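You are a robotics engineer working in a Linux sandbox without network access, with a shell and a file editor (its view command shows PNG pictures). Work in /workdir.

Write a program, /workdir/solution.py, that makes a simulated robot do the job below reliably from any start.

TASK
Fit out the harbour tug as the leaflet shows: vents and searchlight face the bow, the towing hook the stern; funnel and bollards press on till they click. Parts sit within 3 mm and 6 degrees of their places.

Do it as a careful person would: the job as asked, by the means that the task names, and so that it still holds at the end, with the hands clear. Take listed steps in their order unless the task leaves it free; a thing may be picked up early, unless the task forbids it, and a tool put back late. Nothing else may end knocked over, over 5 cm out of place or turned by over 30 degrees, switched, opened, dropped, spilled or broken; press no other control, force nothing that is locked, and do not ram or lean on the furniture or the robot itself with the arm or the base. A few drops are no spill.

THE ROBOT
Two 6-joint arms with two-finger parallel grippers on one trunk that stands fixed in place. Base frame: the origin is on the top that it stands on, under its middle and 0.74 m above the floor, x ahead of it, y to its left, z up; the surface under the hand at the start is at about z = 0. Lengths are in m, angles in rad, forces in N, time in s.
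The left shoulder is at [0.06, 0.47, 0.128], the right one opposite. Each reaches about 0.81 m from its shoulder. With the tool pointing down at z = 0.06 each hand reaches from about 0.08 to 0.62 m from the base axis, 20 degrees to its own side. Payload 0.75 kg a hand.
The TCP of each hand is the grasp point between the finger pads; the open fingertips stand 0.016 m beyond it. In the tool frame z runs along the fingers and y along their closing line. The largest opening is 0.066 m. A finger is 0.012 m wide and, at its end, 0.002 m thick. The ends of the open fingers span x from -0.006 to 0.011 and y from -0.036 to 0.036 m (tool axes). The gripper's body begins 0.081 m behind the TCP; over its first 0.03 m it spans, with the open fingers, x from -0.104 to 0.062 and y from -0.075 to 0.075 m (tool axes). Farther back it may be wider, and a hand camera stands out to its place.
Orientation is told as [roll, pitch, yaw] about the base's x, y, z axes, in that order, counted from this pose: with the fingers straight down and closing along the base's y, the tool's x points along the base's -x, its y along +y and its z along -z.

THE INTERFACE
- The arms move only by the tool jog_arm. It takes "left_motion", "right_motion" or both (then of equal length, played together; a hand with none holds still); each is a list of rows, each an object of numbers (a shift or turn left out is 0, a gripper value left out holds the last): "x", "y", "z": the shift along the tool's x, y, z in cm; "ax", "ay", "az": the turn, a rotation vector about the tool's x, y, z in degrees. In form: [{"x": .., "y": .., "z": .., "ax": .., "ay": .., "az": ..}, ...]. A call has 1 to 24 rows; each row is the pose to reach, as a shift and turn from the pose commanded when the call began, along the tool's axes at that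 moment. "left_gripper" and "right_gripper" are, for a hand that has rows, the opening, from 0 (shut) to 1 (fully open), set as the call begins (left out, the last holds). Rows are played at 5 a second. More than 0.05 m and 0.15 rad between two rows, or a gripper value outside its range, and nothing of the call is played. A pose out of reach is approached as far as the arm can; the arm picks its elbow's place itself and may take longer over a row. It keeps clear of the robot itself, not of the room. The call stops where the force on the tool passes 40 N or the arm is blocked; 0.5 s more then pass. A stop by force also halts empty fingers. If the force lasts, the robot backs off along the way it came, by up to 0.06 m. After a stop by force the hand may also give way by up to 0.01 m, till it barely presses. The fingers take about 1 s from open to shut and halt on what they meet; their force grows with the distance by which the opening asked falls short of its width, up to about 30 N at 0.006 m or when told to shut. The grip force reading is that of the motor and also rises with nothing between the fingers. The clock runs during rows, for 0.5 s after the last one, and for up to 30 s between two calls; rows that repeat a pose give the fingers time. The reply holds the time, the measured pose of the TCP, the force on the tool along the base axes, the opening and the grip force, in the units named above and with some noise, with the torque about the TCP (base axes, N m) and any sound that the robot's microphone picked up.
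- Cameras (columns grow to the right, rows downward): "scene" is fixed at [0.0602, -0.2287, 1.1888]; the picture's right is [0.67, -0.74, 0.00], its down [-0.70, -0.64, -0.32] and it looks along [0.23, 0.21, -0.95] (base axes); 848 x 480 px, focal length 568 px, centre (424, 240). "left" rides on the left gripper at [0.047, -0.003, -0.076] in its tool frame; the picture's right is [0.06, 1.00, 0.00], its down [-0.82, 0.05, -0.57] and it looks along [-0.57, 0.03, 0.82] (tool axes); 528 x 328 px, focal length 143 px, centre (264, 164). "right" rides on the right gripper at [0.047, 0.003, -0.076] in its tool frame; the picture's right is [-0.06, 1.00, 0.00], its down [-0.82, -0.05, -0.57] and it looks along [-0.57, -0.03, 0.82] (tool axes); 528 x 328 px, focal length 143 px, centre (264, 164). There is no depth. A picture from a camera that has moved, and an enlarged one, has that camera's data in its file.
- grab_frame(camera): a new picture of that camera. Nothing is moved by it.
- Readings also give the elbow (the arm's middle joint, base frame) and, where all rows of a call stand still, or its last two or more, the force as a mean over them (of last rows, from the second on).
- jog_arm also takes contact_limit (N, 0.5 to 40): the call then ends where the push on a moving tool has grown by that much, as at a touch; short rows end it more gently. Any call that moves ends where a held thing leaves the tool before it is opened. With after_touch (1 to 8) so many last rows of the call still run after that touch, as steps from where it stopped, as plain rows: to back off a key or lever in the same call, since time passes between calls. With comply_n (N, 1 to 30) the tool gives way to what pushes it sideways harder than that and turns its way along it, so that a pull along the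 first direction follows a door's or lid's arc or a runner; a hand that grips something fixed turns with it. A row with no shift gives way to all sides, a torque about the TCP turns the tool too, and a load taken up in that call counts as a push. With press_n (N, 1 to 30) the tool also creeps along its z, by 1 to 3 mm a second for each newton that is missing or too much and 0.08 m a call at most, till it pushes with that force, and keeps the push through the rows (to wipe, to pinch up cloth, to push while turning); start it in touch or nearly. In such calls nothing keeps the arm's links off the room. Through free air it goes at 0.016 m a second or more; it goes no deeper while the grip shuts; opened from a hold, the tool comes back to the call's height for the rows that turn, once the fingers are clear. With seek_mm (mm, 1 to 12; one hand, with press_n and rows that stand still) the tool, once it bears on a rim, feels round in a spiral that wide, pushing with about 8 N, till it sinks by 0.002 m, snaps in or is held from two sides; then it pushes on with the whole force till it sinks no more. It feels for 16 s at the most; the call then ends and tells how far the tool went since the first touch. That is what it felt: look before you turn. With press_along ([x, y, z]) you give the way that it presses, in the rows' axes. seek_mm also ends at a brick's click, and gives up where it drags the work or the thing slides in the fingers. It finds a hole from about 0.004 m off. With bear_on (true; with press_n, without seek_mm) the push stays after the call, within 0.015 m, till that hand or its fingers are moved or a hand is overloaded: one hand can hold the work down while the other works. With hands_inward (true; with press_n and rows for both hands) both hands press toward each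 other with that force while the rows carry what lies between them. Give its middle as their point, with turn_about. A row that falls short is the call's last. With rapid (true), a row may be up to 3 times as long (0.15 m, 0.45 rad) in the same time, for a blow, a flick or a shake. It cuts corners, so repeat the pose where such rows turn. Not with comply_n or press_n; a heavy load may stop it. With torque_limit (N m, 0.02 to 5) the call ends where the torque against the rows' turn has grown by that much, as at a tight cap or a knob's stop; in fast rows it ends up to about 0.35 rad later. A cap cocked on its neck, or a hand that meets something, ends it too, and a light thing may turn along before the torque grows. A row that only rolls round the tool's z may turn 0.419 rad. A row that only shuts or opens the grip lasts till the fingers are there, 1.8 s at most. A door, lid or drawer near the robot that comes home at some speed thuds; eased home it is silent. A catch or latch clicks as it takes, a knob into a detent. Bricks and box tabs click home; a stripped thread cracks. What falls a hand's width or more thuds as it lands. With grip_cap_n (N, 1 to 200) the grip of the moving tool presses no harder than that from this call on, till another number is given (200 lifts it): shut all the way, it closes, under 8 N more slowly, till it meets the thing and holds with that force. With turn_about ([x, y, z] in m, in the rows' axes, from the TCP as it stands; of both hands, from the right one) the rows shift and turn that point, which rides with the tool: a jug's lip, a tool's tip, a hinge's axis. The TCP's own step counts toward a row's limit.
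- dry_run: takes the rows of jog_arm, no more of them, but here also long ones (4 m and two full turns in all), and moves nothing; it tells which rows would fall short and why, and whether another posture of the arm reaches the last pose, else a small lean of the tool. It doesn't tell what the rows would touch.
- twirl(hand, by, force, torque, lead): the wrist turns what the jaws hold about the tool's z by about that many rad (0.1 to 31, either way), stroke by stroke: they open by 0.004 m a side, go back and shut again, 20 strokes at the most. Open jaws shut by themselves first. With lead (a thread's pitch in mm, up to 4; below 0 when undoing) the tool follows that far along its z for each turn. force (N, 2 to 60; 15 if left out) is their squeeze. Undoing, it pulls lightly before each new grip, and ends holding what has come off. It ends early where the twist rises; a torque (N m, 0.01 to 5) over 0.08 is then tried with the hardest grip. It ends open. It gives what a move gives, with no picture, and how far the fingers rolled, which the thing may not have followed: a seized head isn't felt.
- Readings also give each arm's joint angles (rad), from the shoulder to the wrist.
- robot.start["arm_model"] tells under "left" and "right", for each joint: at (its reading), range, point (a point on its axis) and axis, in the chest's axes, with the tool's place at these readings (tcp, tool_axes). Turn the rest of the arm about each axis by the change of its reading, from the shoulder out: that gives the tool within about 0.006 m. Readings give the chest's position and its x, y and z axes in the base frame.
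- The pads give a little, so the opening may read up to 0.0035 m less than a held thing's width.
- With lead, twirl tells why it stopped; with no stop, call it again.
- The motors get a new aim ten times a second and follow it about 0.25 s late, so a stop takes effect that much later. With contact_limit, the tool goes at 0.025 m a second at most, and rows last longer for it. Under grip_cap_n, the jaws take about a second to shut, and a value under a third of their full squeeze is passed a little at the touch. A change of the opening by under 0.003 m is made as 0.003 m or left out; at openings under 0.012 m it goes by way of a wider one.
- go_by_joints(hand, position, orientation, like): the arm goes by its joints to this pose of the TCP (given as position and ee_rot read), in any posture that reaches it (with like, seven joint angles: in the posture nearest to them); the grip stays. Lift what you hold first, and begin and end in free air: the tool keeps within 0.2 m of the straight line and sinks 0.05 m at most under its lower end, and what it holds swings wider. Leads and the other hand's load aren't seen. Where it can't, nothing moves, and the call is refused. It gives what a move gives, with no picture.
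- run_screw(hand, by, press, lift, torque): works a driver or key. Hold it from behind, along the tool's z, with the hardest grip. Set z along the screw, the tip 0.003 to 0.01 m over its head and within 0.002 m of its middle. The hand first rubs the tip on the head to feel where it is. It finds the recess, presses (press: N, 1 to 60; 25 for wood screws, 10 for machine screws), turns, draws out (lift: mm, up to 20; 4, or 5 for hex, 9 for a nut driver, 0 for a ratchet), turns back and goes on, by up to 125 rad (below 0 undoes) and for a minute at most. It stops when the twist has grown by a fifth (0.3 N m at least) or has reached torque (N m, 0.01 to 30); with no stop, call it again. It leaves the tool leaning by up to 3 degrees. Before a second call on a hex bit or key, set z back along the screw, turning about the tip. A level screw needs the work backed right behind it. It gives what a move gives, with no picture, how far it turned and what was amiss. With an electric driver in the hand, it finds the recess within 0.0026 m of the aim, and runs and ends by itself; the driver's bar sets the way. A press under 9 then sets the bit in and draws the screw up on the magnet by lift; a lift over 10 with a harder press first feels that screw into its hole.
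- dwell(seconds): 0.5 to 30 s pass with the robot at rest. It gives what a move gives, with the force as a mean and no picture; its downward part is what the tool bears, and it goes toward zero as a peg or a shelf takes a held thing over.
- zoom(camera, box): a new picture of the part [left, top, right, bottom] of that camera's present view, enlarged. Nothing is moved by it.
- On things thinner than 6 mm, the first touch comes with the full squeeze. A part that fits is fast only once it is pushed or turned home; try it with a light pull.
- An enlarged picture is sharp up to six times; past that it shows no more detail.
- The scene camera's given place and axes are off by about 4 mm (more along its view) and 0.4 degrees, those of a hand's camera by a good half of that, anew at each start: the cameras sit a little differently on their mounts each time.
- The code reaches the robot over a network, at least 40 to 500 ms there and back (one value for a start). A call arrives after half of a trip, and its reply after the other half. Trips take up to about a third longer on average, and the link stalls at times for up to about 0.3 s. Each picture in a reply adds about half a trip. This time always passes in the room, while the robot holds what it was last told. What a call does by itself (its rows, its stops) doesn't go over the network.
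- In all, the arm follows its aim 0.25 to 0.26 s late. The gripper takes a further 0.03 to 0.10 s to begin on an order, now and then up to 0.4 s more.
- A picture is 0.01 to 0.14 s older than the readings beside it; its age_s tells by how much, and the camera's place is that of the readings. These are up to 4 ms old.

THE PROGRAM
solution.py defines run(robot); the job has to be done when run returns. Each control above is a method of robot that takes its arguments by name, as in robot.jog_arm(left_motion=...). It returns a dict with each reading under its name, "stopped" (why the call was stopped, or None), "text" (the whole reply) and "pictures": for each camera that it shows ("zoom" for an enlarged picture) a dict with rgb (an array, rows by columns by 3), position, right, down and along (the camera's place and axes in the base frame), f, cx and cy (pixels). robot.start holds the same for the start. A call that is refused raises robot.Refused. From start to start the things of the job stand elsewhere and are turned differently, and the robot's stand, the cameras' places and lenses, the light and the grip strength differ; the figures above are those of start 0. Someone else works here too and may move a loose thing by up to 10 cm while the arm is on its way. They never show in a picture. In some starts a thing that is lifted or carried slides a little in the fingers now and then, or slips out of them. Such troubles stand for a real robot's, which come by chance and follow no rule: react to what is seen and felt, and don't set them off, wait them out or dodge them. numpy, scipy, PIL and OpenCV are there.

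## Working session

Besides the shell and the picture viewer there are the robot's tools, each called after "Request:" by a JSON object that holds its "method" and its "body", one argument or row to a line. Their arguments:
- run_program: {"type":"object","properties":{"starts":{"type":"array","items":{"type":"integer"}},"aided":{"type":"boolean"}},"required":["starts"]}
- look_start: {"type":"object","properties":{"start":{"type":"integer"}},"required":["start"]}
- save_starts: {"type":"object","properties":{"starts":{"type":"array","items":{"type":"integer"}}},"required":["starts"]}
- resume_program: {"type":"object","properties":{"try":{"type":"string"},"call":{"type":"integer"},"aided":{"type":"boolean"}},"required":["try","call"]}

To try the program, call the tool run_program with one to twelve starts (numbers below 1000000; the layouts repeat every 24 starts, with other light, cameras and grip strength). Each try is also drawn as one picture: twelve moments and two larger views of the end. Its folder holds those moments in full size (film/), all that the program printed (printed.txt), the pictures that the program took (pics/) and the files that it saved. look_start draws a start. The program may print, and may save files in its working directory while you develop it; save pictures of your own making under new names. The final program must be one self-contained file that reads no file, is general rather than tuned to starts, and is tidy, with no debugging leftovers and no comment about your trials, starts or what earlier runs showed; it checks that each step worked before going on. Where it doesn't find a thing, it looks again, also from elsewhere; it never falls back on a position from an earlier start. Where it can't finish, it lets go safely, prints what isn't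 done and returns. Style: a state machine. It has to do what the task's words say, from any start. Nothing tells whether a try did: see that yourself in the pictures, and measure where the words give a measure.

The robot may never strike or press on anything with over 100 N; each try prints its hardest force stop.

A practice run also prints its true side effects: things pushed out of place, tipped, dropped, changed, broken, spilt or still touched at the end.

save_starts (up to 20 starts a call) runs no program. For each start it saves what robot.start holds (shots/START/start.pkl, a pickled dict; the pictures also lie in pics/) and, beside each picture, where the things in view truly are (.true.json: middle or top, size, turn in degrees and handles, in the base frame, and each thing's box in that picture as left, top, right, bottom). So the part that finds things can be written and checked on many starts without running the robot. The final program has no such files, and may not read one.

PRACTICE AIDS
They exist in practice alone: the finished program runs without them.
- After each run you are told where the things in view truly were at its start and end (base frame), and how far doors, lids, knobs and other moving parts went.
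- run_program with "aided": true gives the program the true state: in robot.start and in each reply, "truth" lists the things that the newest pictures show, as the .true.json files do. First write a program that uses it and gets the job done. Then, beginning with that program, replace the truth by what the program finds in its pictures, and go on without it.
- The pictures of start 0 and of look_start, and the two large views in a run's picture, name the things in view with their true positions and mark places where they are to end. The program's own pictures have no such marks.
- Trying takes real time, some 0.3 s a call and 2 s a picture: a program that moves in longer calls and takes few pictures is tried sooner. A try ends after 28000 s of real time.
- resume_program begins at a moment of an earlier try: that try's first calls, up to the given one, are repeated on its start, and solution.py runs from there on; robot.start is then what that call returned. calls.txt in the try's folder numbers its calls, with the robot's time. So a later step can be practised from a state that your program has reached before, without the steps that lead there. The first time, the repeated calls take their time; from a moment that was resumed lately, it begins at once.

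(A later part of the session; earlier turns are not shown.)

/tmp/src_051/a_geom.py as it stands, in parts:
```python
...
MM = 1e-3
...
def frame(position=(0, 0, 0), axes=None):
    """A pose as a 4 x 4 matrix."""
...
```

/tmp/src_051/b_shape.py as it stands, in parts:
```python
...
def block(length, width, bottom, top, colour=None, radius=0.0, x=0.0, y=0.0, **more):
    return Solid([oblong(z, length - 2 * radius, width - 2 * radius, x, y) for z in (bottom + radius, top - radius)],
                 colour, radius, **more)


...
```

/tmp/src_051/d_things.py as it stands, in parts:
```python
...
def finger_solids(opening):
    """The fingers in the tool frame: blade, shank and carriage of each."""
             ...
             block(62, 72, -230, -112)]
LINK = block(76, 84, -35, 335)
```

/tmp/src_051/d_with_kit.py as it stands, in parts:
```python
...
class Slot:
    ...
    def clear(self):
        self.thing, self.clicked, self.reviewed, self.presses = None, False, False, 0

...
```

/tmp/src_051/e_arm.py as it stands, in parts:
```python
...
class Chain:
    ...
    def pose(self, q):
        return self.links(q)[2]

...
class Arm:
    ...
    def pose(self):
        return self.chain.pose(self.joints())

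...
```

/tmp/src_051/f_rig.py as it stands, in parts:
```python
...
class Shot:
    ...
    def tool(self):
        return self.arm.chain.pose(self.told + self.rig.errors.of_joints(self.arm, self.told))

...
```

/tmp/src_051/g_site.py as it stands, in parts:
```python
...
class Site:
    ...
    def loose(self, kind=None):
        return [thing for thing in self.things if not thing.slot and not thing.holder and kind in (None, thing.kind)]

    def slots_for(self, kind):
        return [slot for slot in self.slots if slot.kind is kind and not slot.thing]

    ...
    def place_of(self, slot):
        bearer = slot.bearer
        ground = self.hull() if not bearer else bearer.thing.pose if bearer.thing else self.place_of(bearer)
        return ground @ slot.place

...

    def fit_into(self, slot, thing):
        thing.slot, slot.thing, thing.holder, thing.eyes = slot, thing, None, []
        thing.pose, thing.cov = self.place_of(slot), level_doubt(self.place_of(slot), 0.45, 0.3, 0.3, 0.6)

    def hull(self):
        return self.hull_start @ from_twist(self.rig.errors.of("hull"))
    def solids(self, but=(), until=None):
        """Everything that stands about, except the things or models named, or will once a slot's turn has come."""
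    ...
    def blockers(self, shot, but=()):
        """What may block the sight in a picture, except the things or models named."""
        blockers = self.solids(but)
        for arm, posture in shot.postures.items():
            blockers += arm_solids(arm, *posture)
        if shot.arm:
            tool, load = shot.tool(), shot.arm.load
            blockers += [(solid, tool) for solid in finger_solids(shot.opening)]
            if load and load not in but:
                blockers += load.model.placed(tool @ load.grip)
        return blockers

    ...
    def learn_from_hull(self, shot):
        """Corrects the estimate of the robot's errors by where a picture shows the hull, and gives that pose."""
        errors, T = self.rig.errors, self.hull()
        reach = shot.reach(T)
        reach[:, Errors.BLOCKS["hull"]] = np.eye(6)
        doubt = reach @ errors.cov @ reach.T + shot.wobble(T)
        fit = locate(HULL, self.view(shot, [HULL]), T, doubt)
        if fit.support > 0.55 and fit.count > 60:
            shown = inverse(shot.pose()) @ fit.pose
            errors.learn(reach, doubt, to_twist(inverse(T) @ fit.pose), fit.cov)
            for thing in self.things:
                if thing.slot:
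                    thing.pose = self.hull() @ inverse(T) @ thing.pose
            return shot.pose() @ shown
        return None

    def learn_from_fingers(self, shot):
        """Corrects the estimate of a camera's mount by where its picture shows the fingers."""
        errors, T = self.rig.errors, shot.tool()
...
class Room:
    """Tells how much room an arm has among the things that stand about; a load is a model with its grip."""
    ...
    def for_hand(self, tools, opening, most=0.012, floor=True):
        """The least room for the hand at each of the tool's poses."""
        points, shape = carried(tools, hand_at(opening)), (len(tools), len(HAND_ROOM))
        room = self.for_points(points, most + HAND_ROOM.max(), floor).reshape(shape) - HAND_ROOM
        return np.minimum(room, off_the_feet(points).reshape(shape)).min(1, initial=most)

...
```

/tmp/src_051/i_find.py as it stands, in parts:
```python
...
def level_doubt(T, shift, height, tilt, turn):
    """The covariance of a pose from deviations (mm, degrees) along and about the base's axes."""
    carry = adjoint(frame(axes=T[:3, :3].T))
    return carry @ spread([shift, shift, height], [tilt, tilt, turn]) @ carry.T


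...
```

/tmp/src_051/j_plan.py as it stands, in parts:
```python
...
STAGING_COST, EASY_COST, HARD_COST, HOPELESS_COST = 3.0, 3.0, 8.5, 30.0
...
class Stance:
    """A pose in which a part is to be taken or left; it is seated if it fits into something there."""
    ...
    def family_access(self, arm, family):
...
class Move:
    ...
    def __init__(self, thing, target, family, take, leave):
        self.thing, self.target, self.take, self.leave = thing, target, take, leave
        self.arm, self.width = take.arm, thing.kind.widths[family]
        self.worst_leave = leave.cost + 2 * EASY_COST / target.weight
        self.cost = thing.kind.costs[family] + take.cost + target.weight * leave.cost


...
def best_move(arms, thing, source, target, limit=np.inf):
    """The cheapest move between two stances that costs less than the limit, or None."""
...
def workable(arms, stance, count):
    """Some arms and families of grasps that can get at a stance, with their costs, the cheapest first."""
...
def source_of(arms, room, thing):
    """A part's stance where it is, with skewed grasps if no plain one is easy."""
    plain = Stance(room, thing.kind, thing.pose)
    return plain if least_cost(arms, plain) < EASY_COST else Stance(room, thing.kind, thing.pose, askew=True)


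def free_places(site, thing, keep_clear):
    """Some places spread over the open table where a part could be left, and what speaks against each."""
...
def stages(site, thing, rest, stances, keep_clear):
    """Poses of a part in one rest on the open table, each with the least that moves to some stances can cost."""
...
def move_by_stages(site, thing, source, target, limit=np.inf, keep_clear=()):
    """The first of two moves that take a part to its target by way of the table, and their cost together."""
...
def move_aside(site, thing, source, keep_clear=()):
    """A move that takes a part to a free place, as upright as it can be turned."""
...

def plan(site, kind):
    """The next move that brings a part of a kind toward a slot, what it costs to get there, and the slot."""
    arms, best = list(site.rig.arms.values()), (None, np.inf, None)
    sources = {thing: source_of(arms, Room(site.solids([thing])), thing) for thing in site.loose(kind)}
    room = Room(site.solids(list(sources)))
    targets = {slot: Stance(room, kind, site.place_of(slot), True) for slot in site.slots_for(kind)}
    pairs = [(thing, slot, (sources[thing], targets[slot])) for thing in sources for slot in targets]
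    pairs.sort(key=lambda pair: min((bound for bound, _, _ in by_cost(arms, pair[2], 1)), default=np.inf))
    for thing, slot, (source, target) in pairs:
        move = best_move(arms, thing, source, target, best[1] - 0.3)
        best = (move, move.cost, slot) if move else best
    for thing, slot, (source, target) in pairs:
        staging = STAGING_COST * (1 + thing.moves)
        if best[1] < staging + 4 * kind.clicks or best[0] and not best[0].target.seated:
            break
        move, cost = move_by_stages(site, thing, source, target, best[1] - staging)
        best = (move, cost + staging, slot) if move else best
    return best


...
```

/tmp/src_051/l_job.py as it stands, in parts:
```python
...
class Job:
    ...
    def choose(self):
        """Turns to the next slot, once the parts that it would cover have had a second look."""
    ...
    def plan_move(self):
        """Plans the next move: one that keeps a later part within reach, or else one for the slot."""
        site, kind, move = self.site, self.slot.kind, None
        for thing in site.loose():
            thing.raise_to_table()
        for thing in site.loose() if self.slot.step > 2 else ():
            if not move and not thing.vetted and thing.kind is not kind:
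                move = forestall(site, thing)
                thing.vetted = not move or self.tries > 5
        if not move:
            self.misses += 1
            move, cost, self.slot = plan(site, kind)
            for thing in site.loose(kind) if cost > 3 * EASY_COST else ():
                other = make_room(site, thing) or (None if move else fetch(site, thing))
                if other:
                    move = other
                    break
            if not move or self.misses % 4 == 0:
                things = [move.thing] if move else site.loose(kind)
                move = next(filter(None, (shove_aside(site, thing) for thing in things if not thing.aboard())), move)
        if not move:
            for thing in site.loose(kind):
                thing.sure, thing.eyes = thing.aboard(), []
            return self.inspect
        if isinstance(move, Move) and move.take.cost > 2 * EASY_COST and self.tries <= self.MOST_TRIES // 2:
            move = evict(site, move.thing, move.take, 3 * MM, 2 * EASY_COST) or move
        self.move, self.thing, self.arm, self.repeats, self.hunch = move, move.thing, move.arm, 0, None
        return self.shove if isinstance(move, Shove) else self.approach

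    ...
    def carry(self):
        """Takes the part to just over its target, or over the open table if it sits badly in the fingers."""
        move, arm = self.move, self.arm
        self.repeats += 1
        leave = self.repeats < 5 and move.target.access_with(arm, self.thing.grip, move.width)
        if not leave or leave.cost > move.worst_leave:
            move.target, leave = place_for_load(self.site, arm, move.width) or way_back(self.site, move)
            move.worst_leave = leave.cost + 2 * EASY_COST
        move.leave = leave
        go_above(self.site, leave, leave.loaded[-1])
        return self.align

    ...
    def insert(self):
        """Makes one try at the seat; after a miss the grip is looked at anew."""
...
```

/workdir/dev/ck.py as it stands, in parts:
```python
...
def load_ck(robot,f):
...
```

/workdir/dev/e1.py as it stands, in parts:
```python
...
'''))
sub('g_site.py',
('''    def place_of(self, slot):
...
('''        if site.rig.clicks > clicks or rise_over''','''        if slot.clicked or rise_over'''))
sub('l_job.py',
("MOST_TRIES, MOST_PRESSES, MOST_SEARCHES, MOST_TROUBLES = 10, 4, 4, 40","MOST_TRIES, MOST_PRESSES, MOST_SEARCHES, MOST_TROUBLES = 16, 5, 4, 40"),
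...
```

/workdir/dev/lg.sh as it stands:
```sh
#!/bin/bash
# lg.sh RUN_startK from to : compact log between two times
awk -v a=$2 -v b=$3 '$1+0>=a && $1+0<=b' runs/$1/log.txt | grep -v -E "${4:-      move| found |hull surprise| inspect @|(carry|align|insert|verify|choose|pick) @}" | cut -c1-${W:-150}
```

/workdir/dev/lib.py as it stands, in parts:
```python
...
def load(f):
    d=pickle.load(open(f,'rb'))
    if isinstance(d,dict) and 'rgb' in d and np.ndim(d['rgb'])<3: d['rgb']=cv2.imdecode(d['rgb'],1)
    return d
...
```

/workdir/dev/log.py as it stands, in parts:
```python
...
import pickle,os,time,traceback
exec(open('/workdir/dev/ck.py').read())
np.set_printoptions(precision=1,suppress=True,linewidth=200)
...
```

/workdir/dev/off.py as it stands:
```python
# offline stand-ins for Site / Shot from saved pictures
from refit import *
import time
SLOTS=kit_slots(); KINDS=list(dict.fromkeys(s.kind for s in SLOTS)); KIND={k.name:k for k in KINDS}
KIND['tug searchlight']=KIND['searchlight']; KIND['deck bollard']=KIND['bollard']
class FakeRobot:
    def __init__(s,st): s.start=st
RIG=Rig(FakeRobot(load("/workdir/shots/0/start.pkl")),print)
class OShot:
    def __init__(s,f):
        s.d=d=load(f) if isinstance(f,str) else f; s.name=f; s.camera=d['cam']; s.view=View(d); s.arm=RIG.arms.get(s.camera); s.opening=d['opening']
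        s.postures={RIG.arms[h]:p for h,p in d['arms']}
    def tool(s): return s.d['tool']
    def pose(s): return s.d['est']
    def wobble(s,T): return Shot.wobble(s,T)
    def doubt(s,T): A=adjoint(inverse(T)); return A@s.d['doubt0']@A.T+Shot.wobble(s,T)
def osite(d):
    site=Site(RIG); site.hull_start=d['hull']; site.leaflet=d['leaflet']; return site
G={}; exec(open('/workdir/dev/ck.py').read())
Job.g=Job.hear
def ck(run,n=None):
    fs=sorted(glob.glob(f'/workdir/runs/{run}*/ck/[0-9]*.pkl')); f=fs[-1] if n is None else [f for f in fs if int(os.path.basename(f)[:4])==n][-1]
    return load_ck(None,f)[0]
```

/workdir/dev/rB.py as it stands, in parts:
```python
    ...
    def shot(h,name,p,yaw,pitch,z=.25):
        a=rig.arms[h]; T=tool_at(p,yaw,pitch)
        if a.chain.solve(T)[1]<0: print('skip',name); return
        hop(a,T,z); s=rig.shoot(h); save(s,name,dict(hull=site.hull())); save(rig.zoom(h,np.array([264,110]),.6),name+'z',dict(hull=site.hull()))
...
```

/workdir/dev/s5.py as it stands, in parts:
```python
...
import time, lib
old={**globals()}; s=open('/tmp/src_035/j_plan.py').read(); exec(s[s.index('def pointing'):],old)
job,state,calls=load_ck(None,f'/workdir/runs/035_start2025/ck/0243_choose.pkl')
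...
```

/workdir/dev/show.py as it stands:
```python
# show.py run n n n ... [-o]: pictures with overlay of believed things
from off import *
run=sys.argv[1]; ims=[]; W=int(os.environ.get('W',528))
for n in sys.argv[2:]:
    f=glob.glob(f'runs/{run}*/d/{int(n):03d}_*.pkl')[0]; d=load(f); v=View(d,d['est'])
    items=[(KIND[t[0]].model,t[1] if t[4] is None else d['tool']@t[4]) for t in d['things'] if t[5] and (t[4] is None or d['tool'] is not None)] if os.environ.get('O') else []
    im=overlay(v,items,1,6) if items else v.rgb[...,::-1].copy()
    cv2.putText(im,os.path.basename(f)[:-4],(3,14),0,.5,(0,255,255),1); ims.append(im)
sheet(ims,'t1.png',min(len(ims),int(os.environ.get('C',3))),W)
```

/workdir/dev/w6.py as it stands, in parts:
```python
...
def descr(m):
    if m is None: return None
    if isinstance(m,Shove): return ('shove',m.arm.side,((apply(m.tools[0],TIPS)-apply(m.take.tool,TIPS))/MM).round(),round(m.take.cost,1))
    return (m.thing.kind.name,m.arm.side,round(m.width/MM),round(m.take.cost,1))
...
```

```bash
cd /workdir && python3 - <<'E' | sed 's/np.float64//g'
import pickle,collections
rows=pickle.load(open('/tmp/rows.pkl','rb'))
for r in sorted(rows,key=lambda r:r[2]):
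    if r[1]>=0 and r[2]<1.3: print(r)
c=collections.defaultdict(list)
for r in rows:
    if r[1]>=0: c[r[0]].append(r[4])
for k,v in c.items(): print(k,len(v),collections.Counter(v).most_common(9))
for r in rows:
    if r[1]>=0 and len(r[4])>3: print(r)
E
sed -n 1,145p src/d_with_kit.py
```

```text
('bollard', (0.0), (0.0), (6.2), 'T', '051_start3047', '458')
('bollard', (0.4), (0.4), (5.0), 'FT', '035_start2017', '482')
('bollard', (0.4), (0.4), (5.6), 'T', '051_start3021', '415')
('cowl vent', (0.6), (0.6), (4.9), 'T', '047_start2054', '616')
('bollard', (1.4), (0.6), (6.1), 'T', '050_start3038', '391')
('bollard', (0.7), (0.7), (7.7), 'T', '035_start2026', '473')
('anchor winch', (0.9), (0.9), (3.0), 'T', '035_start2017', '536')
('cowl vent', (1.0), (1.0), (3.7), 'T', '050_start3022', '638')
('cowl vent', (1.9), (1.2), (3.1), 'T', '051_start3006', '591')
drive motor 56 [('T', 46), ('FT', 5), ('F', 2), ('FF', 1), ('FFFFF', 1), ('FFF', 1)]
ballast weight 52 [('T', 41), ('FT', 8), ('FFT', 1), ('F', 1), ('FFFT', 1)]
battery pack 51 [('T', 47), ('FT', 3), ('FFT', 1)]
radio receiver 54 [('T', 49), ('FT', 3), ('F', 1), ('FFFFFT', 1)]
engine casing 58 [('T', 42), ('FT', 8), ('F', 7), ('FFF', 1)]
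deckhouse 40 [('T', 31), ('FT', 5), ('FFT', 2), ('F', 2)]
bollard 149 [('T', 122), ('FT', 22), ('FFFT', 3), ('F', 1), ('FFT', 1)]
anchor winch 38 [('T', 27), ('FT', 5), ('FFT', 4), ('FF', 1), ('FFFFT', 1)]
lifeboat 41 [('T', 37), ('FFFF', 1), ('FF', 1), ('FFFFFF', 1), ('F', 1)]
towing post 37 [('T', 28), ('FT', 9)]
cowl vent 74 [('T', 65), ('FT', 9)]
funnel 38 [('T', 31), ('FT', 5), ('FFFFT', 1), ('FFFF', 1)]
wheelhouse 37 [('T', 29), ('FT', 6), ('FFT', 2)]
wheelhouse roof 38 [('T', 27), ('FT', 7), ('FFFFT', 3), ('FFFFFF', 1)]
searchlight 38 [('T', 31), ('FT', 5), ('FFFFFF', 1), ('FFFFT', 1)]
mast 42 [('T', 35), ('FT', 4), ('F', 2), ('FFT', 1)]
('searchlight', (7.5), (7.9), (0.7), 'FFFFFF', '035_start2017', '791')
('bollard', (3.6), (3.0), (2.3), 'FFFT', '035_start2019', '373')
('funnel', (7.0), (7.0), (1.7), 'FFFFT', '035_start2020', '580')
('anchor winch', (8.9), (9.3), (0.0), 'FFFFT', '035_start2023', '458')
('wheelhouse roof', (2.5), (3.0), (0.0), 'FFFFFF', '035_start2023', '682')
('wheelhouse roof', (2.5), (2.9), (0.0), 'FFFFT', '035_start2023', '721')
('lifeboat', (10.5), (11.1), (0.0), 'FFFF', '035_start2027', '493')
('lifeboat', (9.3), (10.2), (0.5), 'FFFFFF', '035_start2027', '537')
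('bollard', (3.6), (3.1), (4.7), 'FFFT', '038_start2035', '358')
('funnel', (8.2), (8.2), (1.7), 'FFFF', '038_start2035', '708')
('searchlight', (8.0), (8.5), (0.0), 'FFFFT', '050_start3014', '750')
('wheelhouse roof', (3.6), (4.0), (0.0), 'FFFFT', '050_start3057', '732')
('wheelhouse roof', (2.5), (3.0), (0.0), 'FFFFT', '050_start3070', '765')
('ballast weight', (10.2), (10.0), (0.4), 'FFFT', '051_start3012', '133')
('radio receiver', (11.7), (11.6), (0.1), 'FFFFFT', '051_start3021', '170')
('bollard', (3.2), (3.0), (1.6), 'FFFT', '051_start3023', '324')
('drive motor', (12.0), (12.0), (0.0), 'FFFFF', '051_start3036', '137')

# ---------------------------------------------------------------- the parts' kinds and places

# Each colour as the logarithms of red and of blue over green and of its brightness, all against the table's grey.
COLOURS = {"black": (0.03, -0.02, -1.15), "blue": (-0.4, 0.47, -0.36), "brass": (0.3, -0.7, -0.55),
           "brown": (0.45, -0.3, -0.7), "cream": (0.02, -0.11, 0.36), "fir": (-0.39, -0.31, -0.88),
           "green": (-0.5, -0.56, -0.58), "lead": (0.0, 0.02, -0.4), "lens": (0.05, -0.16, 0.08),
           "maroon": (0.6, -0.1, -1.2), "ochre": (0.26, -0.51, -0.12), "pale": (0.01, -0.01, 0.16),
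           "pine": (0.19, -0.35, -0.02), "red": (1.05, -0.08, -0.68), "rope": (0.1, -0.21, 0.02),
           "rust": (0.7, -0.44, -0.7), "steel": (0.03, -0.03, -0.29), "white": (0.01, -0.03, 0.33),
           "wood": (0.32, -0.38, -0.22), "yellow": (0.14, -1.05, -0.04)}
ROUND = 24
FINGERTIP, PAD_MIDDLE = 16.3, 3.4
# The cost of a pinch that is good enough to fetch a part out of a corner, but not to fit it.
MAKESHIFT = 5.0
# The most that a grasp costs in which the hand's camera can't see a part's foot, and that camera's line of sight.
END_ON, LENS_TO_PADS = 3.0, unit([-0.44, 0.0, 0.9])


def pinch(axis, width, places, cost=0.0, depth=4.0, leeway=45):
    """Places where the fingers can close along an axis, to within leeway degrees, reaching past each by depth."""
    axis = np.eye(3)[axis] if np.isscalar(axis) else axis
    return [(np.array(place, float), axis, width, cost, depth, leeway) for place in places]


def faces(length, width, heights, cost=0.0, x=0.0):
    """Pinches on the four sides of a block, at their middles and towards their ends."""
    pinches = []
    for axis, across, along in ((1, width, length), (0, length, width)):
        steps = [0.0] if along < 30 else np.linspace(7 - along / 2, along / 2 - 7, 3 if along < 60 else 5)
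        for step in steps if across < 60 else ():
            pinches += pinch(axis, across, [[x + step * axis, step * (1 - axis), z] for z in heights], cost + abs(step) / 20)
    return pinches


def shaft(diameter, heights, cost=0.0, depth=4.0, x=0.0):
    """Pinches all round an upright cylinder."""
    return [one for a in np.arange(ROUND // 2) * 2 * np.pi / ROUND
            for one in pinch(rot_z(a)[:, 0], diameter, [[x, 0, z] for z in heights], cost, depth)]


class Kind:
    """One kind of part: turns counts its equal turns about z, and it sinks by entry (mm) into its seat.

    Its top hides its foot from a camera that looks along it to within end_on degrees."""

    def __init__(self, name, model, turns, pinches, entry=8.0, clicks=False, end_on=14):
        self.name, self.model, self.turns, self.entry, self.clicks = name, model, turns, entry * MM, clicks
        self.equals = frames(np.zeros(3), spin(2, np.arange(turns) * 2 * np.pi / turns))
        self.facings = frames(np.zeros(3), spin(2, np.arange(max(4 // turns, 1)) * np.pi / 2))
        grasps, widths, costs, leeways = [], [], [], []
        for place, axis, width, cost, depth, leeway in pinches:
            for side in (axis, -axis):
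                ahead = -UP if abs(side[2]) < 0.5 else np.eye(3)[0]
                axes = np.c_[np.cross(side, ahead), side, ahead] @ spin(1, np.arange(48) * np.pi / 24)
                grasps.append(frames((place - axes @ [PAD_MIDDLE, 0, FINGERTIP - depth]) * MM, axes))
                widths.append(np.full(48, width * MM))
                costs.append(np.full(48, cost))
                leeways.append(np.full(48, leeway * DEG))
        self.grasps, self.widths, self.costs, self.leeways = map(np.concatenate, (grasps, widths, costs, leeways))
        self.costs += min(end_on / 8, END_ON) * (np.abs(self.grasps[:, 2, :3] @ LENS_TO_PADS) > np.cos(end_on * DEG))
        self.slender = model.size[2] > 2.5 * model.size[:2].max()
        self.crown = model.points[np.linalg.norm(model.points[:, :2], axis=1) < 3.5 * MM, 2].max() * UP
        self.families = self.find_families()
        self.rests = self.find_rests()
        self.usual = [rest for rest in self.rests if abs(rest[2, 2] - (not clicks)) < 0.1][:1]

    def find_families(self):
        """Numbers the grasps so that those which differ by an equal turn have the same number."""
        keys = [(grasps[:, :3] * [1, 1, 1, 50]).reshape(-1, 12) for grasps in (self.grasps, self.equals[-1] @ self.grasps)]
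        distance, after = cKDTree(keys[0]).query(keys[1])
        families = np.arange(len(self.grasps))
        after = np.where(distance < 1e-3, after, families)
        for _ in range(self.turns):
            families = np.minimum(families, families[after])
        return families

    def find_rests(self):
        """The poses in which the part can lie on a level, with its middle over the origin, the steadiest first."""
        points = np.concatenate([s.corners + s.radius * np.sign(s.corners - s.corners.mean(0)) for s in self.model.solids])
        points = points - self.model.points.mean(0)
        ups = -ConvexHull(points).equations[:, :3]
        found = []
        for up in ups[np.unique(ups.round(3), axis=0, return_index=True)[1]]:
            R = Rotation.align_vectors([UP], [up])[0].as_matrix()
            laid = points @ R.T
            foot = cv2.convexHull(np.float32(laid[laid[:, 2] < laid[:, 2].min() + 0.05 * MM, :2] / MM))
            found.append((cv2.pointPolygonTest(foot, (0, 0), True) * MM / -laid[:, 2].min(), R))
        rests = []
        for steadiness, R in sorted(found, key=lambda entry: -entry[0]):
            if steadiness > 0.08 and all((self.equals[:, :3, :3] @ R[2] @ rest[2, :3]).max() < 0.95 for rest in rests):
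                lowest = min((s.corners @ R[2]).min() - s.radius for s in self.model.solids)
                rests.append(frame([*-(R @ self.model.centre)[:2], -lowest], R))
        return rests


class Slot:
    """A part's place (mm) on the hull, or on the part in another slot, and the leaflet's step that fills it."""

    def __init__(self, step, kind, place, bearer=None):
        self.step, self.kind, self.place, self.bearer = step, kind, frame(np.array(place) * MM), bearer
        self.clear()

    def clear(self):
        self.thing, self.clicked, self.reviewed, self.presses = None, False, False, 0

    def wants_click(self):
        return self.kind.clicks and not self.clicked


def kit_slots():
    """The leaflet's steps; every part's x is to point to the bow."""
    motor = Kind("drive motor", drive_motor(), 2, pinch(1, 21, [[x, 0, 17.4] for x in (0, -9, 9)], depth=3.5)
                 + pinch(0, 30, [[0, 0, 19]], 1.0), entry=4)
    ballast = Kind("ballast weight", ballast_weight(), 2, faces(34, 26, (12, 16)) + pinch(2, 22, [[0, 0, 11]], 1.0), entry=4)
    battery = Kind("battery pack", battery_pack(), 2, faces(35, 19, (13, 18)) + pinch(2, 25.5, [[0, 0, 13]], 1.0), entry=4)
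    receiver = Kind("radio receiver", radio_receiver(), 2, faces(28, 22, (11, 15)) + pinch(2, 22, [[0, 0, 11]], 1.0), entry=4)
    casing = Kind("engine casing", engine_casing(), 1, faces(92, 58, (24, 29)) + shaft(14, [41], 4.0, 3.5, 20)
                  + pinch(2, 36, [[x, 0, 18] for x in (0, 38, -38)], 3.0), entry=14)
    house = Kind("deckhouse", deckhouse(), 1, faces(92, 58, (26, 34)) + faces(24, 28, [46], 3.0, 16)
                 + pinch(2, 42, [[x, y, 21] for x in (-8, 38) for y in (-20, 20)], 3.0), entry=14)
    bitt = Kind("bollard", bollard(), ROUND, shaft(12, [10], depth=3.0) + pinch(2, 22, [[0, 0, 11]], 1.0, 3.0, 17),
                clicks=True, end_on=0)
    winch = Kind("anchor winch", anchor_winch(), 2, pinch(1, 28, [[0, 0, 19.5]]) + faces(22, 32, [6.5], 0.8))
    boat = Kind("lifeboat", lifeboat(), 2, pinch(1, 25.3, [[0, 0, 20.5]], depth=7.0) + pinch(0, 36, [[0, 0, 5.5]], 2.0)
                + pinch(2, 26, [[0, 0, 13]], 3.0) + pinch(0, 56, [[0, 0, 22]], MAKESHIFT))
    post = Kind("towing post", towing_post(), 1, pinch(1, 14, [[0, 0, z] for z in (13, 20)]) + pinch(0, 14, [[0, 0, 8]], 1.0)
                + pinch(2, 28, [[0, 0, 14]], 3.0))
    vent = Kind("cowl vent", cowl_vent(), 1, faces(13, 13, [7.5]) + shaft(9.4, [19], 1.0))
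    stack = Kind("funnel", funnel(), ROUND, shaft(32, [34, 46], depth=6.0), entry=10, clicks=True)
    bridge = Kind("wheelhouse", wheelhouse(), 2, faces(44, 46, (17, 25)) + faces(24, 28, [37.5], 4.0))
    roof = Kind("wheelhouse roof", wheelhouse_roof(), 2, faces(50, 54, [6]) + faces(6, 6, [16], 4.0)
                + pinch(2, 11, [[x, y, 5.5] for x, y in ((18, 0), (-18, 0), (0, 20), (0, -20))], 3.0), entry=5)
    lamp = Kind("searchlight", searchlight(), 1, pinch(1, 15, [[0, 0, 19]]) + pinch(0, 15.5, [[0, 0, 19]], 0.3)
                + faces(12.2, 12.2, [7], 0.3), end_on=23)
    pole = Kind("mast", mast(), 2, shaft(6.8, [56]) + shaft(6.5, [70], 0.3) + faces(18, 18, [9]), end_on=23)
    bays = ((motor, -71.5), (ballast, -29.5), (battery, 29.5), (receiver, 71.5))
    slots = [Slot(2, kind, [x, 0, BAY_FLOOR]) for kind, x in bays]
    aft, fore = Slot(3, casing, [-50.5, 0, BAY_FLOOR]), Slot(3, house, [50.5, 0, BAY_FLOOR])
    slots += [aft, fore] + [Slot(4, bitt, [x, side * y, DECK]) for x, y in ((-157, 37), (130, 40)) for side in (1, -1)]
    slots += [Slot(5, kind, [x, 0, DECK]) for kind, x in ((winch, 163), (boat, -167), (post, -111))]
    slots += [Slot(6, vent, [-24, y, 36], aft) for y in (18, -18)] + [Slot(6, stack, [20, 0, 36], aft)]
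    cabin = Slot(7, bridge, [16, 0, 42], fore)
    top = Slot(8, roof, [0, 0, 34], cabin)
    return slots + [cabin, top, Slot(9, lamp, [0, 0, 11], top), Slot(9, pole, [118, 0, DECK])]
```

```bash
cd /workdir && cat > /tmp/e.py <<'E'
import sys; sys.path.insert(0,'/workdir/dev'); from ed import *
sub('d_things.py',('LINK = block(76, 84, -35, 335)','RACK, LINK = block(20, 150, -81, -68), block(76, 84, -35, 335)'))
sub('g_site.py',('blockers += [(solid, tool) for solid in finger_solids(shot.opening)]','blockers += [(solid, tool) for solid in finger_solids(shot.opening) + [RACK]]'),
('''    def fit_into(self, slot, thing):
''','''    def fit_into(self, slot, thing):
        """Notes that a part is in a slot; any that are then left over can only have been seen in error."""
'''),
('''level_doubt(self.place_of(slot), 0.45, 0.3, 0.3, 0.6)
''','''level_doubt(self.place_of(slot), 0.45, 0.3, 0.3, 0.6)
        self.things = [other for other in self.things if other.slot or self.slots_for(other.kind)]
'''))
sub('d_with_kit.py',('''frame(np.array(place) * MM), bearer
        self.clear()''','''frame(np.array(place) * MM), bearer
        self.setbacks = 0
        self.clear()'''))
sub('j_plan.py',('''            return None
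        spares = np.r_''','''            return None
        if self.seated and self.room.for_hand(tool[None], width)[0] < 0:
            return None
        spares = np.r_'''),
('leave.cost + 2 * EASY_COST / target.weight','leave.cost + (1.35 if target.seated else 2) * EASY_COST'),
('''    pairs = [(thing, slot, (sources''','''    for slot, target in targets.items():
        target.weight *= min(1 + slot.setbacks, 3)
    pairs = [(thing, slot, (sources'''))
sub('l_job.py',('''        if not leave or leave.cost > move.worst_leave:
''','''        if not leave or leave.cost > move.worst_leave:
            self.slot.setbacks += move.target.seated
'''))
E
python3 /tmp/e.py; dev/mk.sh dev/log.py dev/rE.py; cat dev/w6.py | head -30; cat > dev/x4.py <<'E'
from w6 import *
for f in ('051_start3181/ck/0569_choose','051_start3181/ck/0587_choose','051_start3181/ck/0686_choose','051_start3181/ck/0821_choose','051_start3181/ck/0972_choose'):
  for sb in (0,1,2):
    job=load_ck(None,f'/workdir/runs/{f}.pkl')[0]
    for s in job.site.slots: s.setbacks=sb
    t0=time.time(); s=job.choose(); s2=s()
    print(f[-12:],sb,'moves',job.thing.moves,s2.__name__,descr(job.move),'up',round(job.move.target.pose[2,2],1),round(time.time()-t0,1))
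E
python3 dev/x4.py
```

```text
from off import *
def marg(site): 
    L=[t for t in site.loose() if t.kind.name=='bollard' and t.middle()[0]>0.425 and t.middle()[1]>-0.2]
    return L[0] if L else None
def descr(m):
    if m is None: return None
    if isinstance(m,Shove): return ('shove',m.arm.side,((apply(m.tools[0],TIPS)-apply(m.take.tool,TIPS))/MM).round(),round(m.take.cost,1))
    return (m.thing.kind.name,m.arm.side,round(m.width/MM),round(m.take.cost,1))
if __name__=='__main__':
  for f in ('048_start3109/ck/0263_choose','048_start3085/ck/0245_choose','047_start2053/ck/0239_choose','048_start3037/ck/0208_choose','048_start3037/ck/0289_choose','048_start3061/ck/0299_choose'):
    job=load_ck(None,f'/workdir/runs/{f}.pkl')[0]; site=job.site; t=marg(site)
    print(f,[k.name for k in site.missing()],(site.hull()[:3,3]/MM).round(1))
    if not t: continue
    t.raise_to_table()
    print('  ',(t.middle()/MM).round(1),t.pose[:3,2].round(2),t.sure,t.vetted,[(e/MM).round() for e in t.eyes])
    room=Room(site.solids([t])); stance=Stance(room,t.kind,t.pose)
    for k,way in enumerate(spin(2, np.arange(24) * np.pi / 12)[:, :, 0]):
        sl=[(round(np.linalg.norm(s)/MM),round(float(c),1)) for s,c in slides_along(site,t,room,way)]
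        b=[(arm.side[0],round(float(behind(stance,arm,way)[1].min(initial=99)),1)) for arm in job.arms]
        if sl: print('    ',k*15,sl,b)
    t0=time.time(); print('  ',descr(shove_aside(site,t)),time.time()-t0)
/0569_choose 0 moves 0 approach ('bollard', 'right', 12, np.float64(0.1)) up 0.0 0.8
/0569_choose 1 moves 0 approach ('bollard', 'right', 12, np.float64(0.1)) up 0.0 0.8
/0569_choose 2 moves 0 approach ('bollard', 'right', 12, np.float64(0.1)) up 0.0 0.8
/0587_choose 0 moves 1 approach ('bollard', 'right', 12, np.float64(2.1)) up 1.0 0.2
/0587_choose 1 moves 1 approach ('bollard', 'right', 12, np.float64(2.1)) up 1.0 0.7
/0587_choose 2 moves 1 approach ('bollard', 'right', 12, np.float64(2.1)) up 1.0 0.8
/0686_choose 0 moves 2 approach ('bollard', 'right', 12, np.float64(2.9)) up 1.0 0.2
/0686_choose 1 moves 2 approach ('bollard', 'right', 12, np.float64(2.9)) up 1.0 0.5
/0686_choose 2 moves 2 approach ('bollard', 'right', 12, np.float64(2.9)) up 1.0 0.7
/0821_choose 0 moves 3 approach ('bollard', 'right', 12, np.float64(2.9)) up 1.0 0.2
/0821_choose 1 moves 3 approach ('bollard', 'right', 12, np.float64(2.9)) up 1.0 0.4
/0821_choose 2 moves 3 approach ('bollard', 'right', 12, np.float64(2.9)) up 1.0 0.7
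/0972_choose 0 moves 4 approach ('bollard', 'right', 12, np.float64(2.9)) up 1.0 0.2
/0972_choose 1 moves 4 approach ('bollard', 'right', 12, np.float64(2.9)) up 1.0 0.3
/0972_choose 2 moves 4 approach ('bollard', 'right', 12, np.float64(2.9)) up 1.0 0.4
```

```bash
cd /workdir && cat > dev/x4.py <<'E'
from w6 import *
for f in ('051_start3181/ck/0587_choose','051_start3181/ck/0686_choose','051_start3181/ck/0821_choose','051_start3181/ck/0972_choose'):
  for sb in (0,1,2):
    job=load_ck(None,f'/workdir/runs/{f}.pkl')[0]
    for s in job.site.slots: s.setbacks=sb
    t0=time.time(); s=job.choose(); s2=s(); m=job.move
    print(f[-12:],sb,'moves',job.thing.moves,s2.__name__,descr(m),'up',round(m.target.pose[2,2],1),m.target.seated,round(m.leave.cost,1),round(np.degrees(np.arccos(-m.leave.tool[2,2]))),round(time.time()-t0,1))
E
python3 dev/x4.py
```

```text
/0587_choose 0 moves 1 approach ('bollard', 'right', 12, np.float64(2.1)) up 1.0 True 4.6 53 0.2
/0587_choose 1 moves 1 approach ('bollard', 'right', 12, np.float64(2.1)) up 1.0 True 4.6 53 0.7
/0587_choose 2 moves 1 approach ('bollard', 'right', 12, np.float64(2.1)) up 1.0 True 4.6 53 0.8
/0686_choose 0 moves 2 approach ('bollard', 'right', 12, np.float64(2.9)) up 1.0 True 4.6 53 0.1
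/0686_choose 1 moves 2 approach ('bollard', 'right', 12, np.float64(2.9)) up 1.0 True 4.6 53 0.5
/0686_choose 2 moves 2 approach ('bollard', 'right', 12, np.float64(2.9)) up 1.0 True 4.6 53 0.7
/0821_choose 0 moves 3 approach ('bollard', 'right', 12, np.float64(2.9)) up 1.0 True 4.6 53 0.2
/0821_choose 1 moves 3 approach ('bollard', 'right', 12, np.float64(2.9)) up 1.0 True 4.6 53 0.4
/0821_choose 2 moves 3 approach ('bollard', 'right', 12, np.float64(2.9)) up 1.0 True 4.6 53 0.7
/0972_choose 0 moves 4 approach ('bollard', 'right', 12, np.float64(2.9)) up 1.0 True 4.6 53 0.2
/0972_choose 1 moves 4 approach ('bollard', 'right', 12, np.float64(2.9)) up 1.0 True 4.6 53 0.3
/0972_choose 2 moves 4 approach ('bollard', 'right', 12, np.float64(2.9)) up 1.0 True 4.6 53 0.4
```

```bash
cd /workdir && cat > dev/x5.py <<'E'
from w6 import *
job=load_ck(None,'/workdir/runs/051_start3181/ck/0686_choose.pkl')[0]; site=job.site
thing=[t for t in site.loose() if t.kind.name=='bollard'][0]; kind=thing.kind; arms=job.arms
slot=site.slots_for(kind)[0]
source=source_of(arms,Room(site.solids([thing])),thing); target=Stance(Room(site.solids([thing])),kind,site.place_of(slot),True); target.weight=3
print([round(r[2,2],2) for r in kind.rests])
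for c,arm,f in workable(arms,target,12):
    a=target.family_access(arm,f); print(round(c,1),arm.side,f,round(np.degrees(np.arccos(-a.tool[2,2]))), np.round(kind.grasps[f][2,:3],2))
for rest in kind.rests:
    found=sorted(stages(site,thing,rest,(source,target),()),key=lambda e:e[0])
    print(round(rest[2,2],1),len(found))
    for b,pose in found[:5]:
        second=best_move(arms,thing,Stance(target.room,kind,pose),target)
        first=best_move(arms,thing,source,Stance(source.room,kind,pose))
        print('  ',round(b,1),np.round(pose[:3,3]*1000),second and round(second.cost,1),first and round(first.cost,1))
E
python3 dev/x5.py
```

```text
[np.float64(1.0), np.float64(-1.0), np.float64(0.0)]
0.1 right 0 0 [ 0.  0. -1.]
0.2 right 47 7 [-0.13  0.   -0.99]
0.3 right 1 8 [ 0.13  0.   -0.99]
0.4 right 46 15 [-0.26  0.   -0.97]
0.4 right 2 15 [ 0.26  0.   -0.97]
0.8 right 45 23 [-0.38  0.   -0.92]
0.9 right 3 23 [ 0.38  0.   -0.92]
1.7 right 4 30 [ 0.5   0.   -0.87]
1.7 right 44 30 [-0.5   0.   -0.87]
2.7 right 43 38 [-0.61  0.   -0.79]
3.3 right 5 38 [ 0.61  0.   -0.79]
3.9 right 42 45 [-0.71  0.   -0.71]
1.0 0
-1.0 0
0.0 77
   6.7 [180. -45.   7.] 16.7 0.0
   6.7 [181. -40.   7.] 19.3 0.0
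   6.7 [180. -34.   7.] 15.9 0.0
   6.7 [164. -30.   7.] 15.9 0.0
   6.7 [160. -34.   7.] 15.9 0.0
```

```bash
cd /workdir && cat > /tmp/e.py <<'E'
import sys; sys.path.insert(0,'/workdir/dev'); from ed import *
sub('j_plan.py',('leave.cost + (1.35 if target.seated else 2) * EASY_COST','leave.cost + 2 * EASY_COST / target.weight'),
('''    for slot, target in targets.items():
        target.weight *= min(1 + slot.setbacks, 3)
''',''),
('''def plan(site, kind):
''','''def stand_up(site, thing):
    """A move that stands a part upright on the open table, or turns it so that the next one can; or None."""
    source = source_of(list(site.rig.arms.values()), Room(site.solids([thing])), thing)
    move, upright = move_aside(site, thing, source), max(thing.kind.rests, key=lambda rest: rest[2, 2])
    if not move or move.target.pose[2, 2] > 0.9:
        return move
    targets = (Stance(source.room, thing.kind, frame(place) @ upright) for _, place in free_places(site, thing, ())[:4])
    return min((move_by_stages(site, thing, source, target) for target in targets), key=lambda found: found[1])[0]


def plan(site, kind):
'''))
sub('l_job.py',('''            move, cost, self.slot = plan(site, kind)
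''','''            move, cost, self.slot = plan(site, kind)
            if move and self.slot.setbacks and move.thing.pose[2, 2] < 0.5 and self.tries < self.MOST_TRIES - 5:
                move = stand_up(site, move.thing) or move
'''))
E
python3 /tmp/e.py; dev/mk.sh dev/log.py dev/rE.py; cat > dev/x4.py <<'E'
from w6 import *
for f in ('051_start3181/ck/0686_choose','051_start3181/ck/0532_choose','051_start3181/ck/0433_choose','051_start3181/ck/1491_choose'):
    job=load_ck(None,f'/workdir/runs/{f}.pkl')[0]
    for s in job.site.slots: s.setbacks=1
    for k in range(4):
        t0=time.time(); s=job.choose(); s2=s(); m=job.move
        print(f[-12:],'moves',job.thing.moves,s2.__name__,descr(m),'up',round(m.target.pose[2,2],1),np.round(m.target.pose[:3,3]*1000),m.target.seated,round(m.leave.cost,1),round(np.degrees(np.arccos(-m.leave.tool[2,2]))),round(time.time()-t0,1))
        if m.target.seated: break
        m.thing.pose=m.target.pose; m.thing.moves+=1; job.misses=0
E
python3 dev/x4.py
```

```text
/0686_choose moves 2 approach ('bollard', 'right', 12, np.float64(0.0)) up 0.0 [180.  55.   7.] False 0.0 0 1.3
/0686_choose moves 3 approach ('bollard', 'left', 12, np.float64(2.1)) up 1.0 [170.  60.   0.] False 2.3 53 0.7
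/0686_choose moves 4 approach ('bollard', 'right', 12, np.float64(0.0)) up 1.0 [ 413. -273.   78.] True 0.1 0 0.1
/0532_choose moves 1 approach ('bollard', 'left', 12, np.float64(0.0)) up 0.0 [164. -50.   7.] False 0.0 0 1.5
/0532_choose moves 2 approach ('bollard', 'left', 12, np.float64(2.1)) up 1.0 [170. -40.   0.] False 2.3 53 1.0
/0532_choose moves 3 approach ('bollard', 'right', 12, np.float64(0.0)) up 1.0 [ 413. -273.   78.] True 0.1 0 0.1
/0433_choose moves 1 approach ('bollard', 'left', 12, np.float64(2.1)) up 1.0 [110. 100.   0.] False 2.3 53 1.0
/0433_choose moves 2 approach ('bollard', 'right', 12, np.float64(0.3)) up 1.0 [ 413. -272.   78.] True 0.1 0 0.9
/1491_choose moves 0 approach ('funnel', 'left', 32, np.float64(5.0)) up 1.0 [210.  60.   0.] False 3.5 68 15.4
/1491_choose moves 1 approach ('funnel', 'right', 32, np.float64(0.0)) up 1.0 [ 375. -112.  100.] True 0.0 0 0.1
```

```bash
cd /workdir && W=200 dev/lg.sh 051_start3030 740 1030 'hull surprise|fingers|move \[|insert @|choose @|plan_move @' | grep -vE "#[0-9]+ grip" | cut -c1-190 | head -100
```

```text
 740.1 verify @543
 740.1    ground [ 0.2  0.1 -0.1  0.  -0.  -0. ]
 740.1    #185 seated True towing post sup0.82 n133 tint0.47 sh0.80 s48 [-0.2 -0.1 -0.3 -0.3 -0.4 -0. ] v [-68. -67. -73.]
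 740.1 approach @545 cowl vent left w13 [0d o22 c0.0 sk0|0d o14 c0.7] seat [428. 233.  22.]
 742.8    #186 confirm cowl vent sup0.83 n146 tint0.82 sh1.00 s110 [ 0.2  0.8 -0.3 -0.1 -0.1  0.1]
 742.8 pick @547
 751.6    grasp True cowl vent w 12.2 of 13.0
 752.6 carry @554
 755.6 align @555
 755.6    ground [-0.5  0.4  0.1 -0.1  0.1 -0. ]
 760.2    bear 2.5 left -3.2 at [-0.   0.6 -0.8  0.1  0.1  0.1]
 761.6    bear 7.0 left -0.8 at [-0.   0.6 -0.8  0.1  0.1  0.1]
 761.6    TRY cowl vent True 1 [ 0.4  0.8 -1.   0.3 -0.4  0.5] rise -0.9 lean 0
 761.6    PLAY cowl vent [-0.2  1.  -0.9] [-0.2  1.  -0.9]
 765.6 verify @567
 765.6    ground [-0.2  0.2  0.1 -0.  -0.1 -0.1]
 765.6    #193 seated True cowl vent sup0.70 n194 tint0.67 sh1.00 s68 [-0.1  0.2 -0.3 -0.2 -0.1  0. ] v [-183. -182. -210.]
 765.6 approach @570 cowl vent left w13 [30d o22 c2.4 sk0|30d o14 c3.6] seat [82. -9. 21.]
 772.7    #194 confirm cowl vent sup0.58 n153 tint0.23 sh1.00 s26 [ 0.2 -1.  -0.8  0.1  0.3  0.1]
 772.7 look_about @572
 772.7 EVENT look_about cowl vent
 772.7 search_deck @574
 772.7 survey @574
 779.7    #198 found cowl vent [ 81. -11.  21.] up1.0 sh1.00 False
 779.7 inspect @583
 786.9    #206 found cowl vent [ 81. -11.  22.] up1.0 sh1.00 True
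 786.9 inspect @586
 786.9 approach @586 cowl vent left w13 [30d o14 c2.6 sk0|30d o14 c3.6] seat [ 81. -11.  22.]
 799.3    #207 confirm cowl vent sup0.62 n155 tint0.23 sh1.00 s31 [ 0.5  0.3 -1.2 -0.1 -0.  -0. ]
 799.3 look_about @589
 799.3 EVENT look_about cowl vent
 799.3 search_deck @592
 799.3 survey @592
 806.5    #212 found cowl vent [ 81. -11.  21.] up1.0 sh1.00 False
 806.5 inspect @601
 813.9    #220 found cowl vent [ 81. -11.  22.] up1.0 sh1.00 True
 813.9 inspect @604
 813.9 approach @604 cowl vent left w13 [30d o14 c2.6 sk0|30d o14 c3.6] seat [ 81. -11.  22.]
 826.2    #221 confirm cowl vent sup0.59 n155 tint0.23 sh1.00 s26 [ 0.6  1.  -1.1 -0.   0.  -0.3]
 826.2 look_about @607
 826.2 EVENT look_about cowl vent
 826.2 search_deck @610
 826.2 survey @610
 833.4    #226 found cowl vent [ 81. -11.  21.] up1.0 sh1.00 False
 833.4 inspect @619
 841.0    #234 found cowl vent [ 81. -11.  21.] up1.0 sh1.00 True
 841.0 inspect @622
 841.0 shove @622
 841.0 EVENT shove cowl vent
 871.9 look_about @629
 871.9 EVENT look_about cowl vent
 871.9    #237 found cowl vent [ 33. -60.   8.] up0.0 sh0.40 False
 871.9 search_deck @631
 871.9 inspect @631
 876.8    #239 found cowl vent [ 34. -61.   6.] up0.0 sh1.00 True
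 876.8 inspect @634
 876.8 approach @634 cowl vent right w13 [50d o9 c11.7 sk16|45d o14 c4.8] seat [ 34. -61.   8.]
 893.8    #240 confirm cowl vent sup0.80 n146 tint0.84 sh1.00 s113 [-0.2 -0.1  0.1 -0.1  0.3 -0.6]
 893.8 pick @636
 896.0 EVENT TROUBLE pick cowl vent the arm fell short
 896.0 recover @638
 899.1 inspect @641
 899.1 approach @641 cowl vent right w13 [37d o9 c10.8 sk16|60d o14 c5.9] seat [ 34. -61.   8.]
 918.0    #241 confirm cowl vent sup0.88 n144 tint0.90 sh1.00 s118 [-0.6  0.2  0.5  0.   0.  -0. ]
 918.0 approach @644 cowl vent right w13 [37d o9 c7.5 sk16|60d o14 c5.9] seat [ 33. -61.   8.]
 919.3    #242 confirm cowl vent sup0.86 n135 tint0.91 sh0.99 s105 [-0.2  0.1 -0.6 -0.  -0.   0.1]
 919.3 pick @646
 921.6 EVENT TROUBLE pick cowl vent the arm fell short
 921.6 recover @648
 924.2 inspect @651
 924.2 approach @651 cowl vent right w13 [37d o10 c11.5 sk21|60d o14 c5.9] seat [ 33. -61.   8.]
 945.1    #243 confirm cowl vent sup0.84 n140 tint0.85 sh1.00 s111 [0.6 0.2 0.3 0.1 0.1 0.1]
 945.1 pick @655
 947.8 EVENT TROUBLE pick cowl vent the arm fell short
 947.8 recover @657
 950.4 inspect @660
 950.4 shove @660
 950.4 EVENT shove cowl vent
 994.7 look_about @668
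 994.7 EVENT look_about cowl vent
 994.7    #246 found cowl vent [   5. -131.    6.] up-0.0 sh0.90 True
 994.7 search_deck @671
 994.7 inspect @671
 994.7 approach @671 cowl vent right w13 [39d o22 c3.9 sk0|53d o22 c3.8] stage [   5. -131.    7.]
1004.0    #248 confirm cowl vent sup0.90 n172 tint0.82 sh1.00 s130 [ 0.8 -0.7  0.5  0.2 -0.2 -0.8]
1004.0 pick @674
1011.9    grasp True cowl vent w 12.4 of 13.0
1013.0 carry @680
1017.9 align @681
1017.9    #250 confirm wheelhouse roof sup0.79 n31 tint0.04 sh0.70 s22 [ 0.5 -0.3  0.3 -0.  -0.   0.9]
1017.9 set_down @683
1020.1    bear 1.0 left 2.4 at [ 0.6  1.   1.4  0.2  0.2 -0.4]
1024.0 approach @688 cowl vent left w13 [15d o22 c1.5 sk0|15d o14 c1.8] seat [  90. -140.   21.]
```

```bash
cd /workdir && python3 dev/show.py 051_start3030 194 206 207; grep -h "confirm" runs/0[345]*/log.txt | grep -oE "confirm [a-z ]+ sup[0-9.]+ n[0-9]+ tint[0-9.]+ sh[0-9.]+ s-?[0-9]+" | wc -l; for r in runs/0[45]*; do [ -f $r/log.txt ] && grep -B1 -E "^ *[0-9.]+ look_about @" $r/log.txt | grep confirm | sed "s|^|${r#runs/} |" | cut -c1-120; done
```

```text
2315
047_start2054  583.6    #150 confirm bollard sup0.00 n168 tint0.02 sh1.00 s-119 [ 0.3 -0.5 -0.  -0.  -0.   0.3]
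049_start3085  146.7    #121 confirm drive motor sup0.28 n263 tint0.79 sh1.00 s-49 [-2.1 -2.9 -0.2 -0.   0.  -0.8]
050_start3009  856.4    #194 confirm cowl vent sup0.25 n184 tint0.12 sh1.00 s-39 [ 0.6  8.7 -0.2 -0.3  0.   1.1]
050_start3033 1108.2    #197 confirm cowl vent sup0.25 n153 tint0.27 sh1.00 s-19 [-2.9  5.9 -0.5 -0.  -0.1  1.4]
050_start3057  119.4    #69 confirm drive motor sup0.01 n219 tint0.89 sh1.00 s-86 [-0.6  0.1  0.1 -0.   0.   0.3]
051_start3030  772.7    #194 confirm cowl vent sup0.58 n153 tint0.23 sh1.00 s26 [ 0.2 -1.  -0.8  0.1  0.3  0.1]
051_start3030  799.3    #207 confirm cowl vent sup0.62 n155 tint0.23 sh1.00 s31 [ 0.5  0.3 -1.2 -0.1 -0.  -0. ]
051_start3030  826.2    #221 confirm cowl vent sup0.59 n155 tint0.23 sh1.00 s26 [ 0.6  1.  -1.1 -0.   0.  -0.3]
051_start3047  233.5    #120 confirm radio receiver sup0.00 n177 tint0.01 sh1.00 s-153 [ 0.8 -0.5  0.  -0.   0.  -0.1]
```

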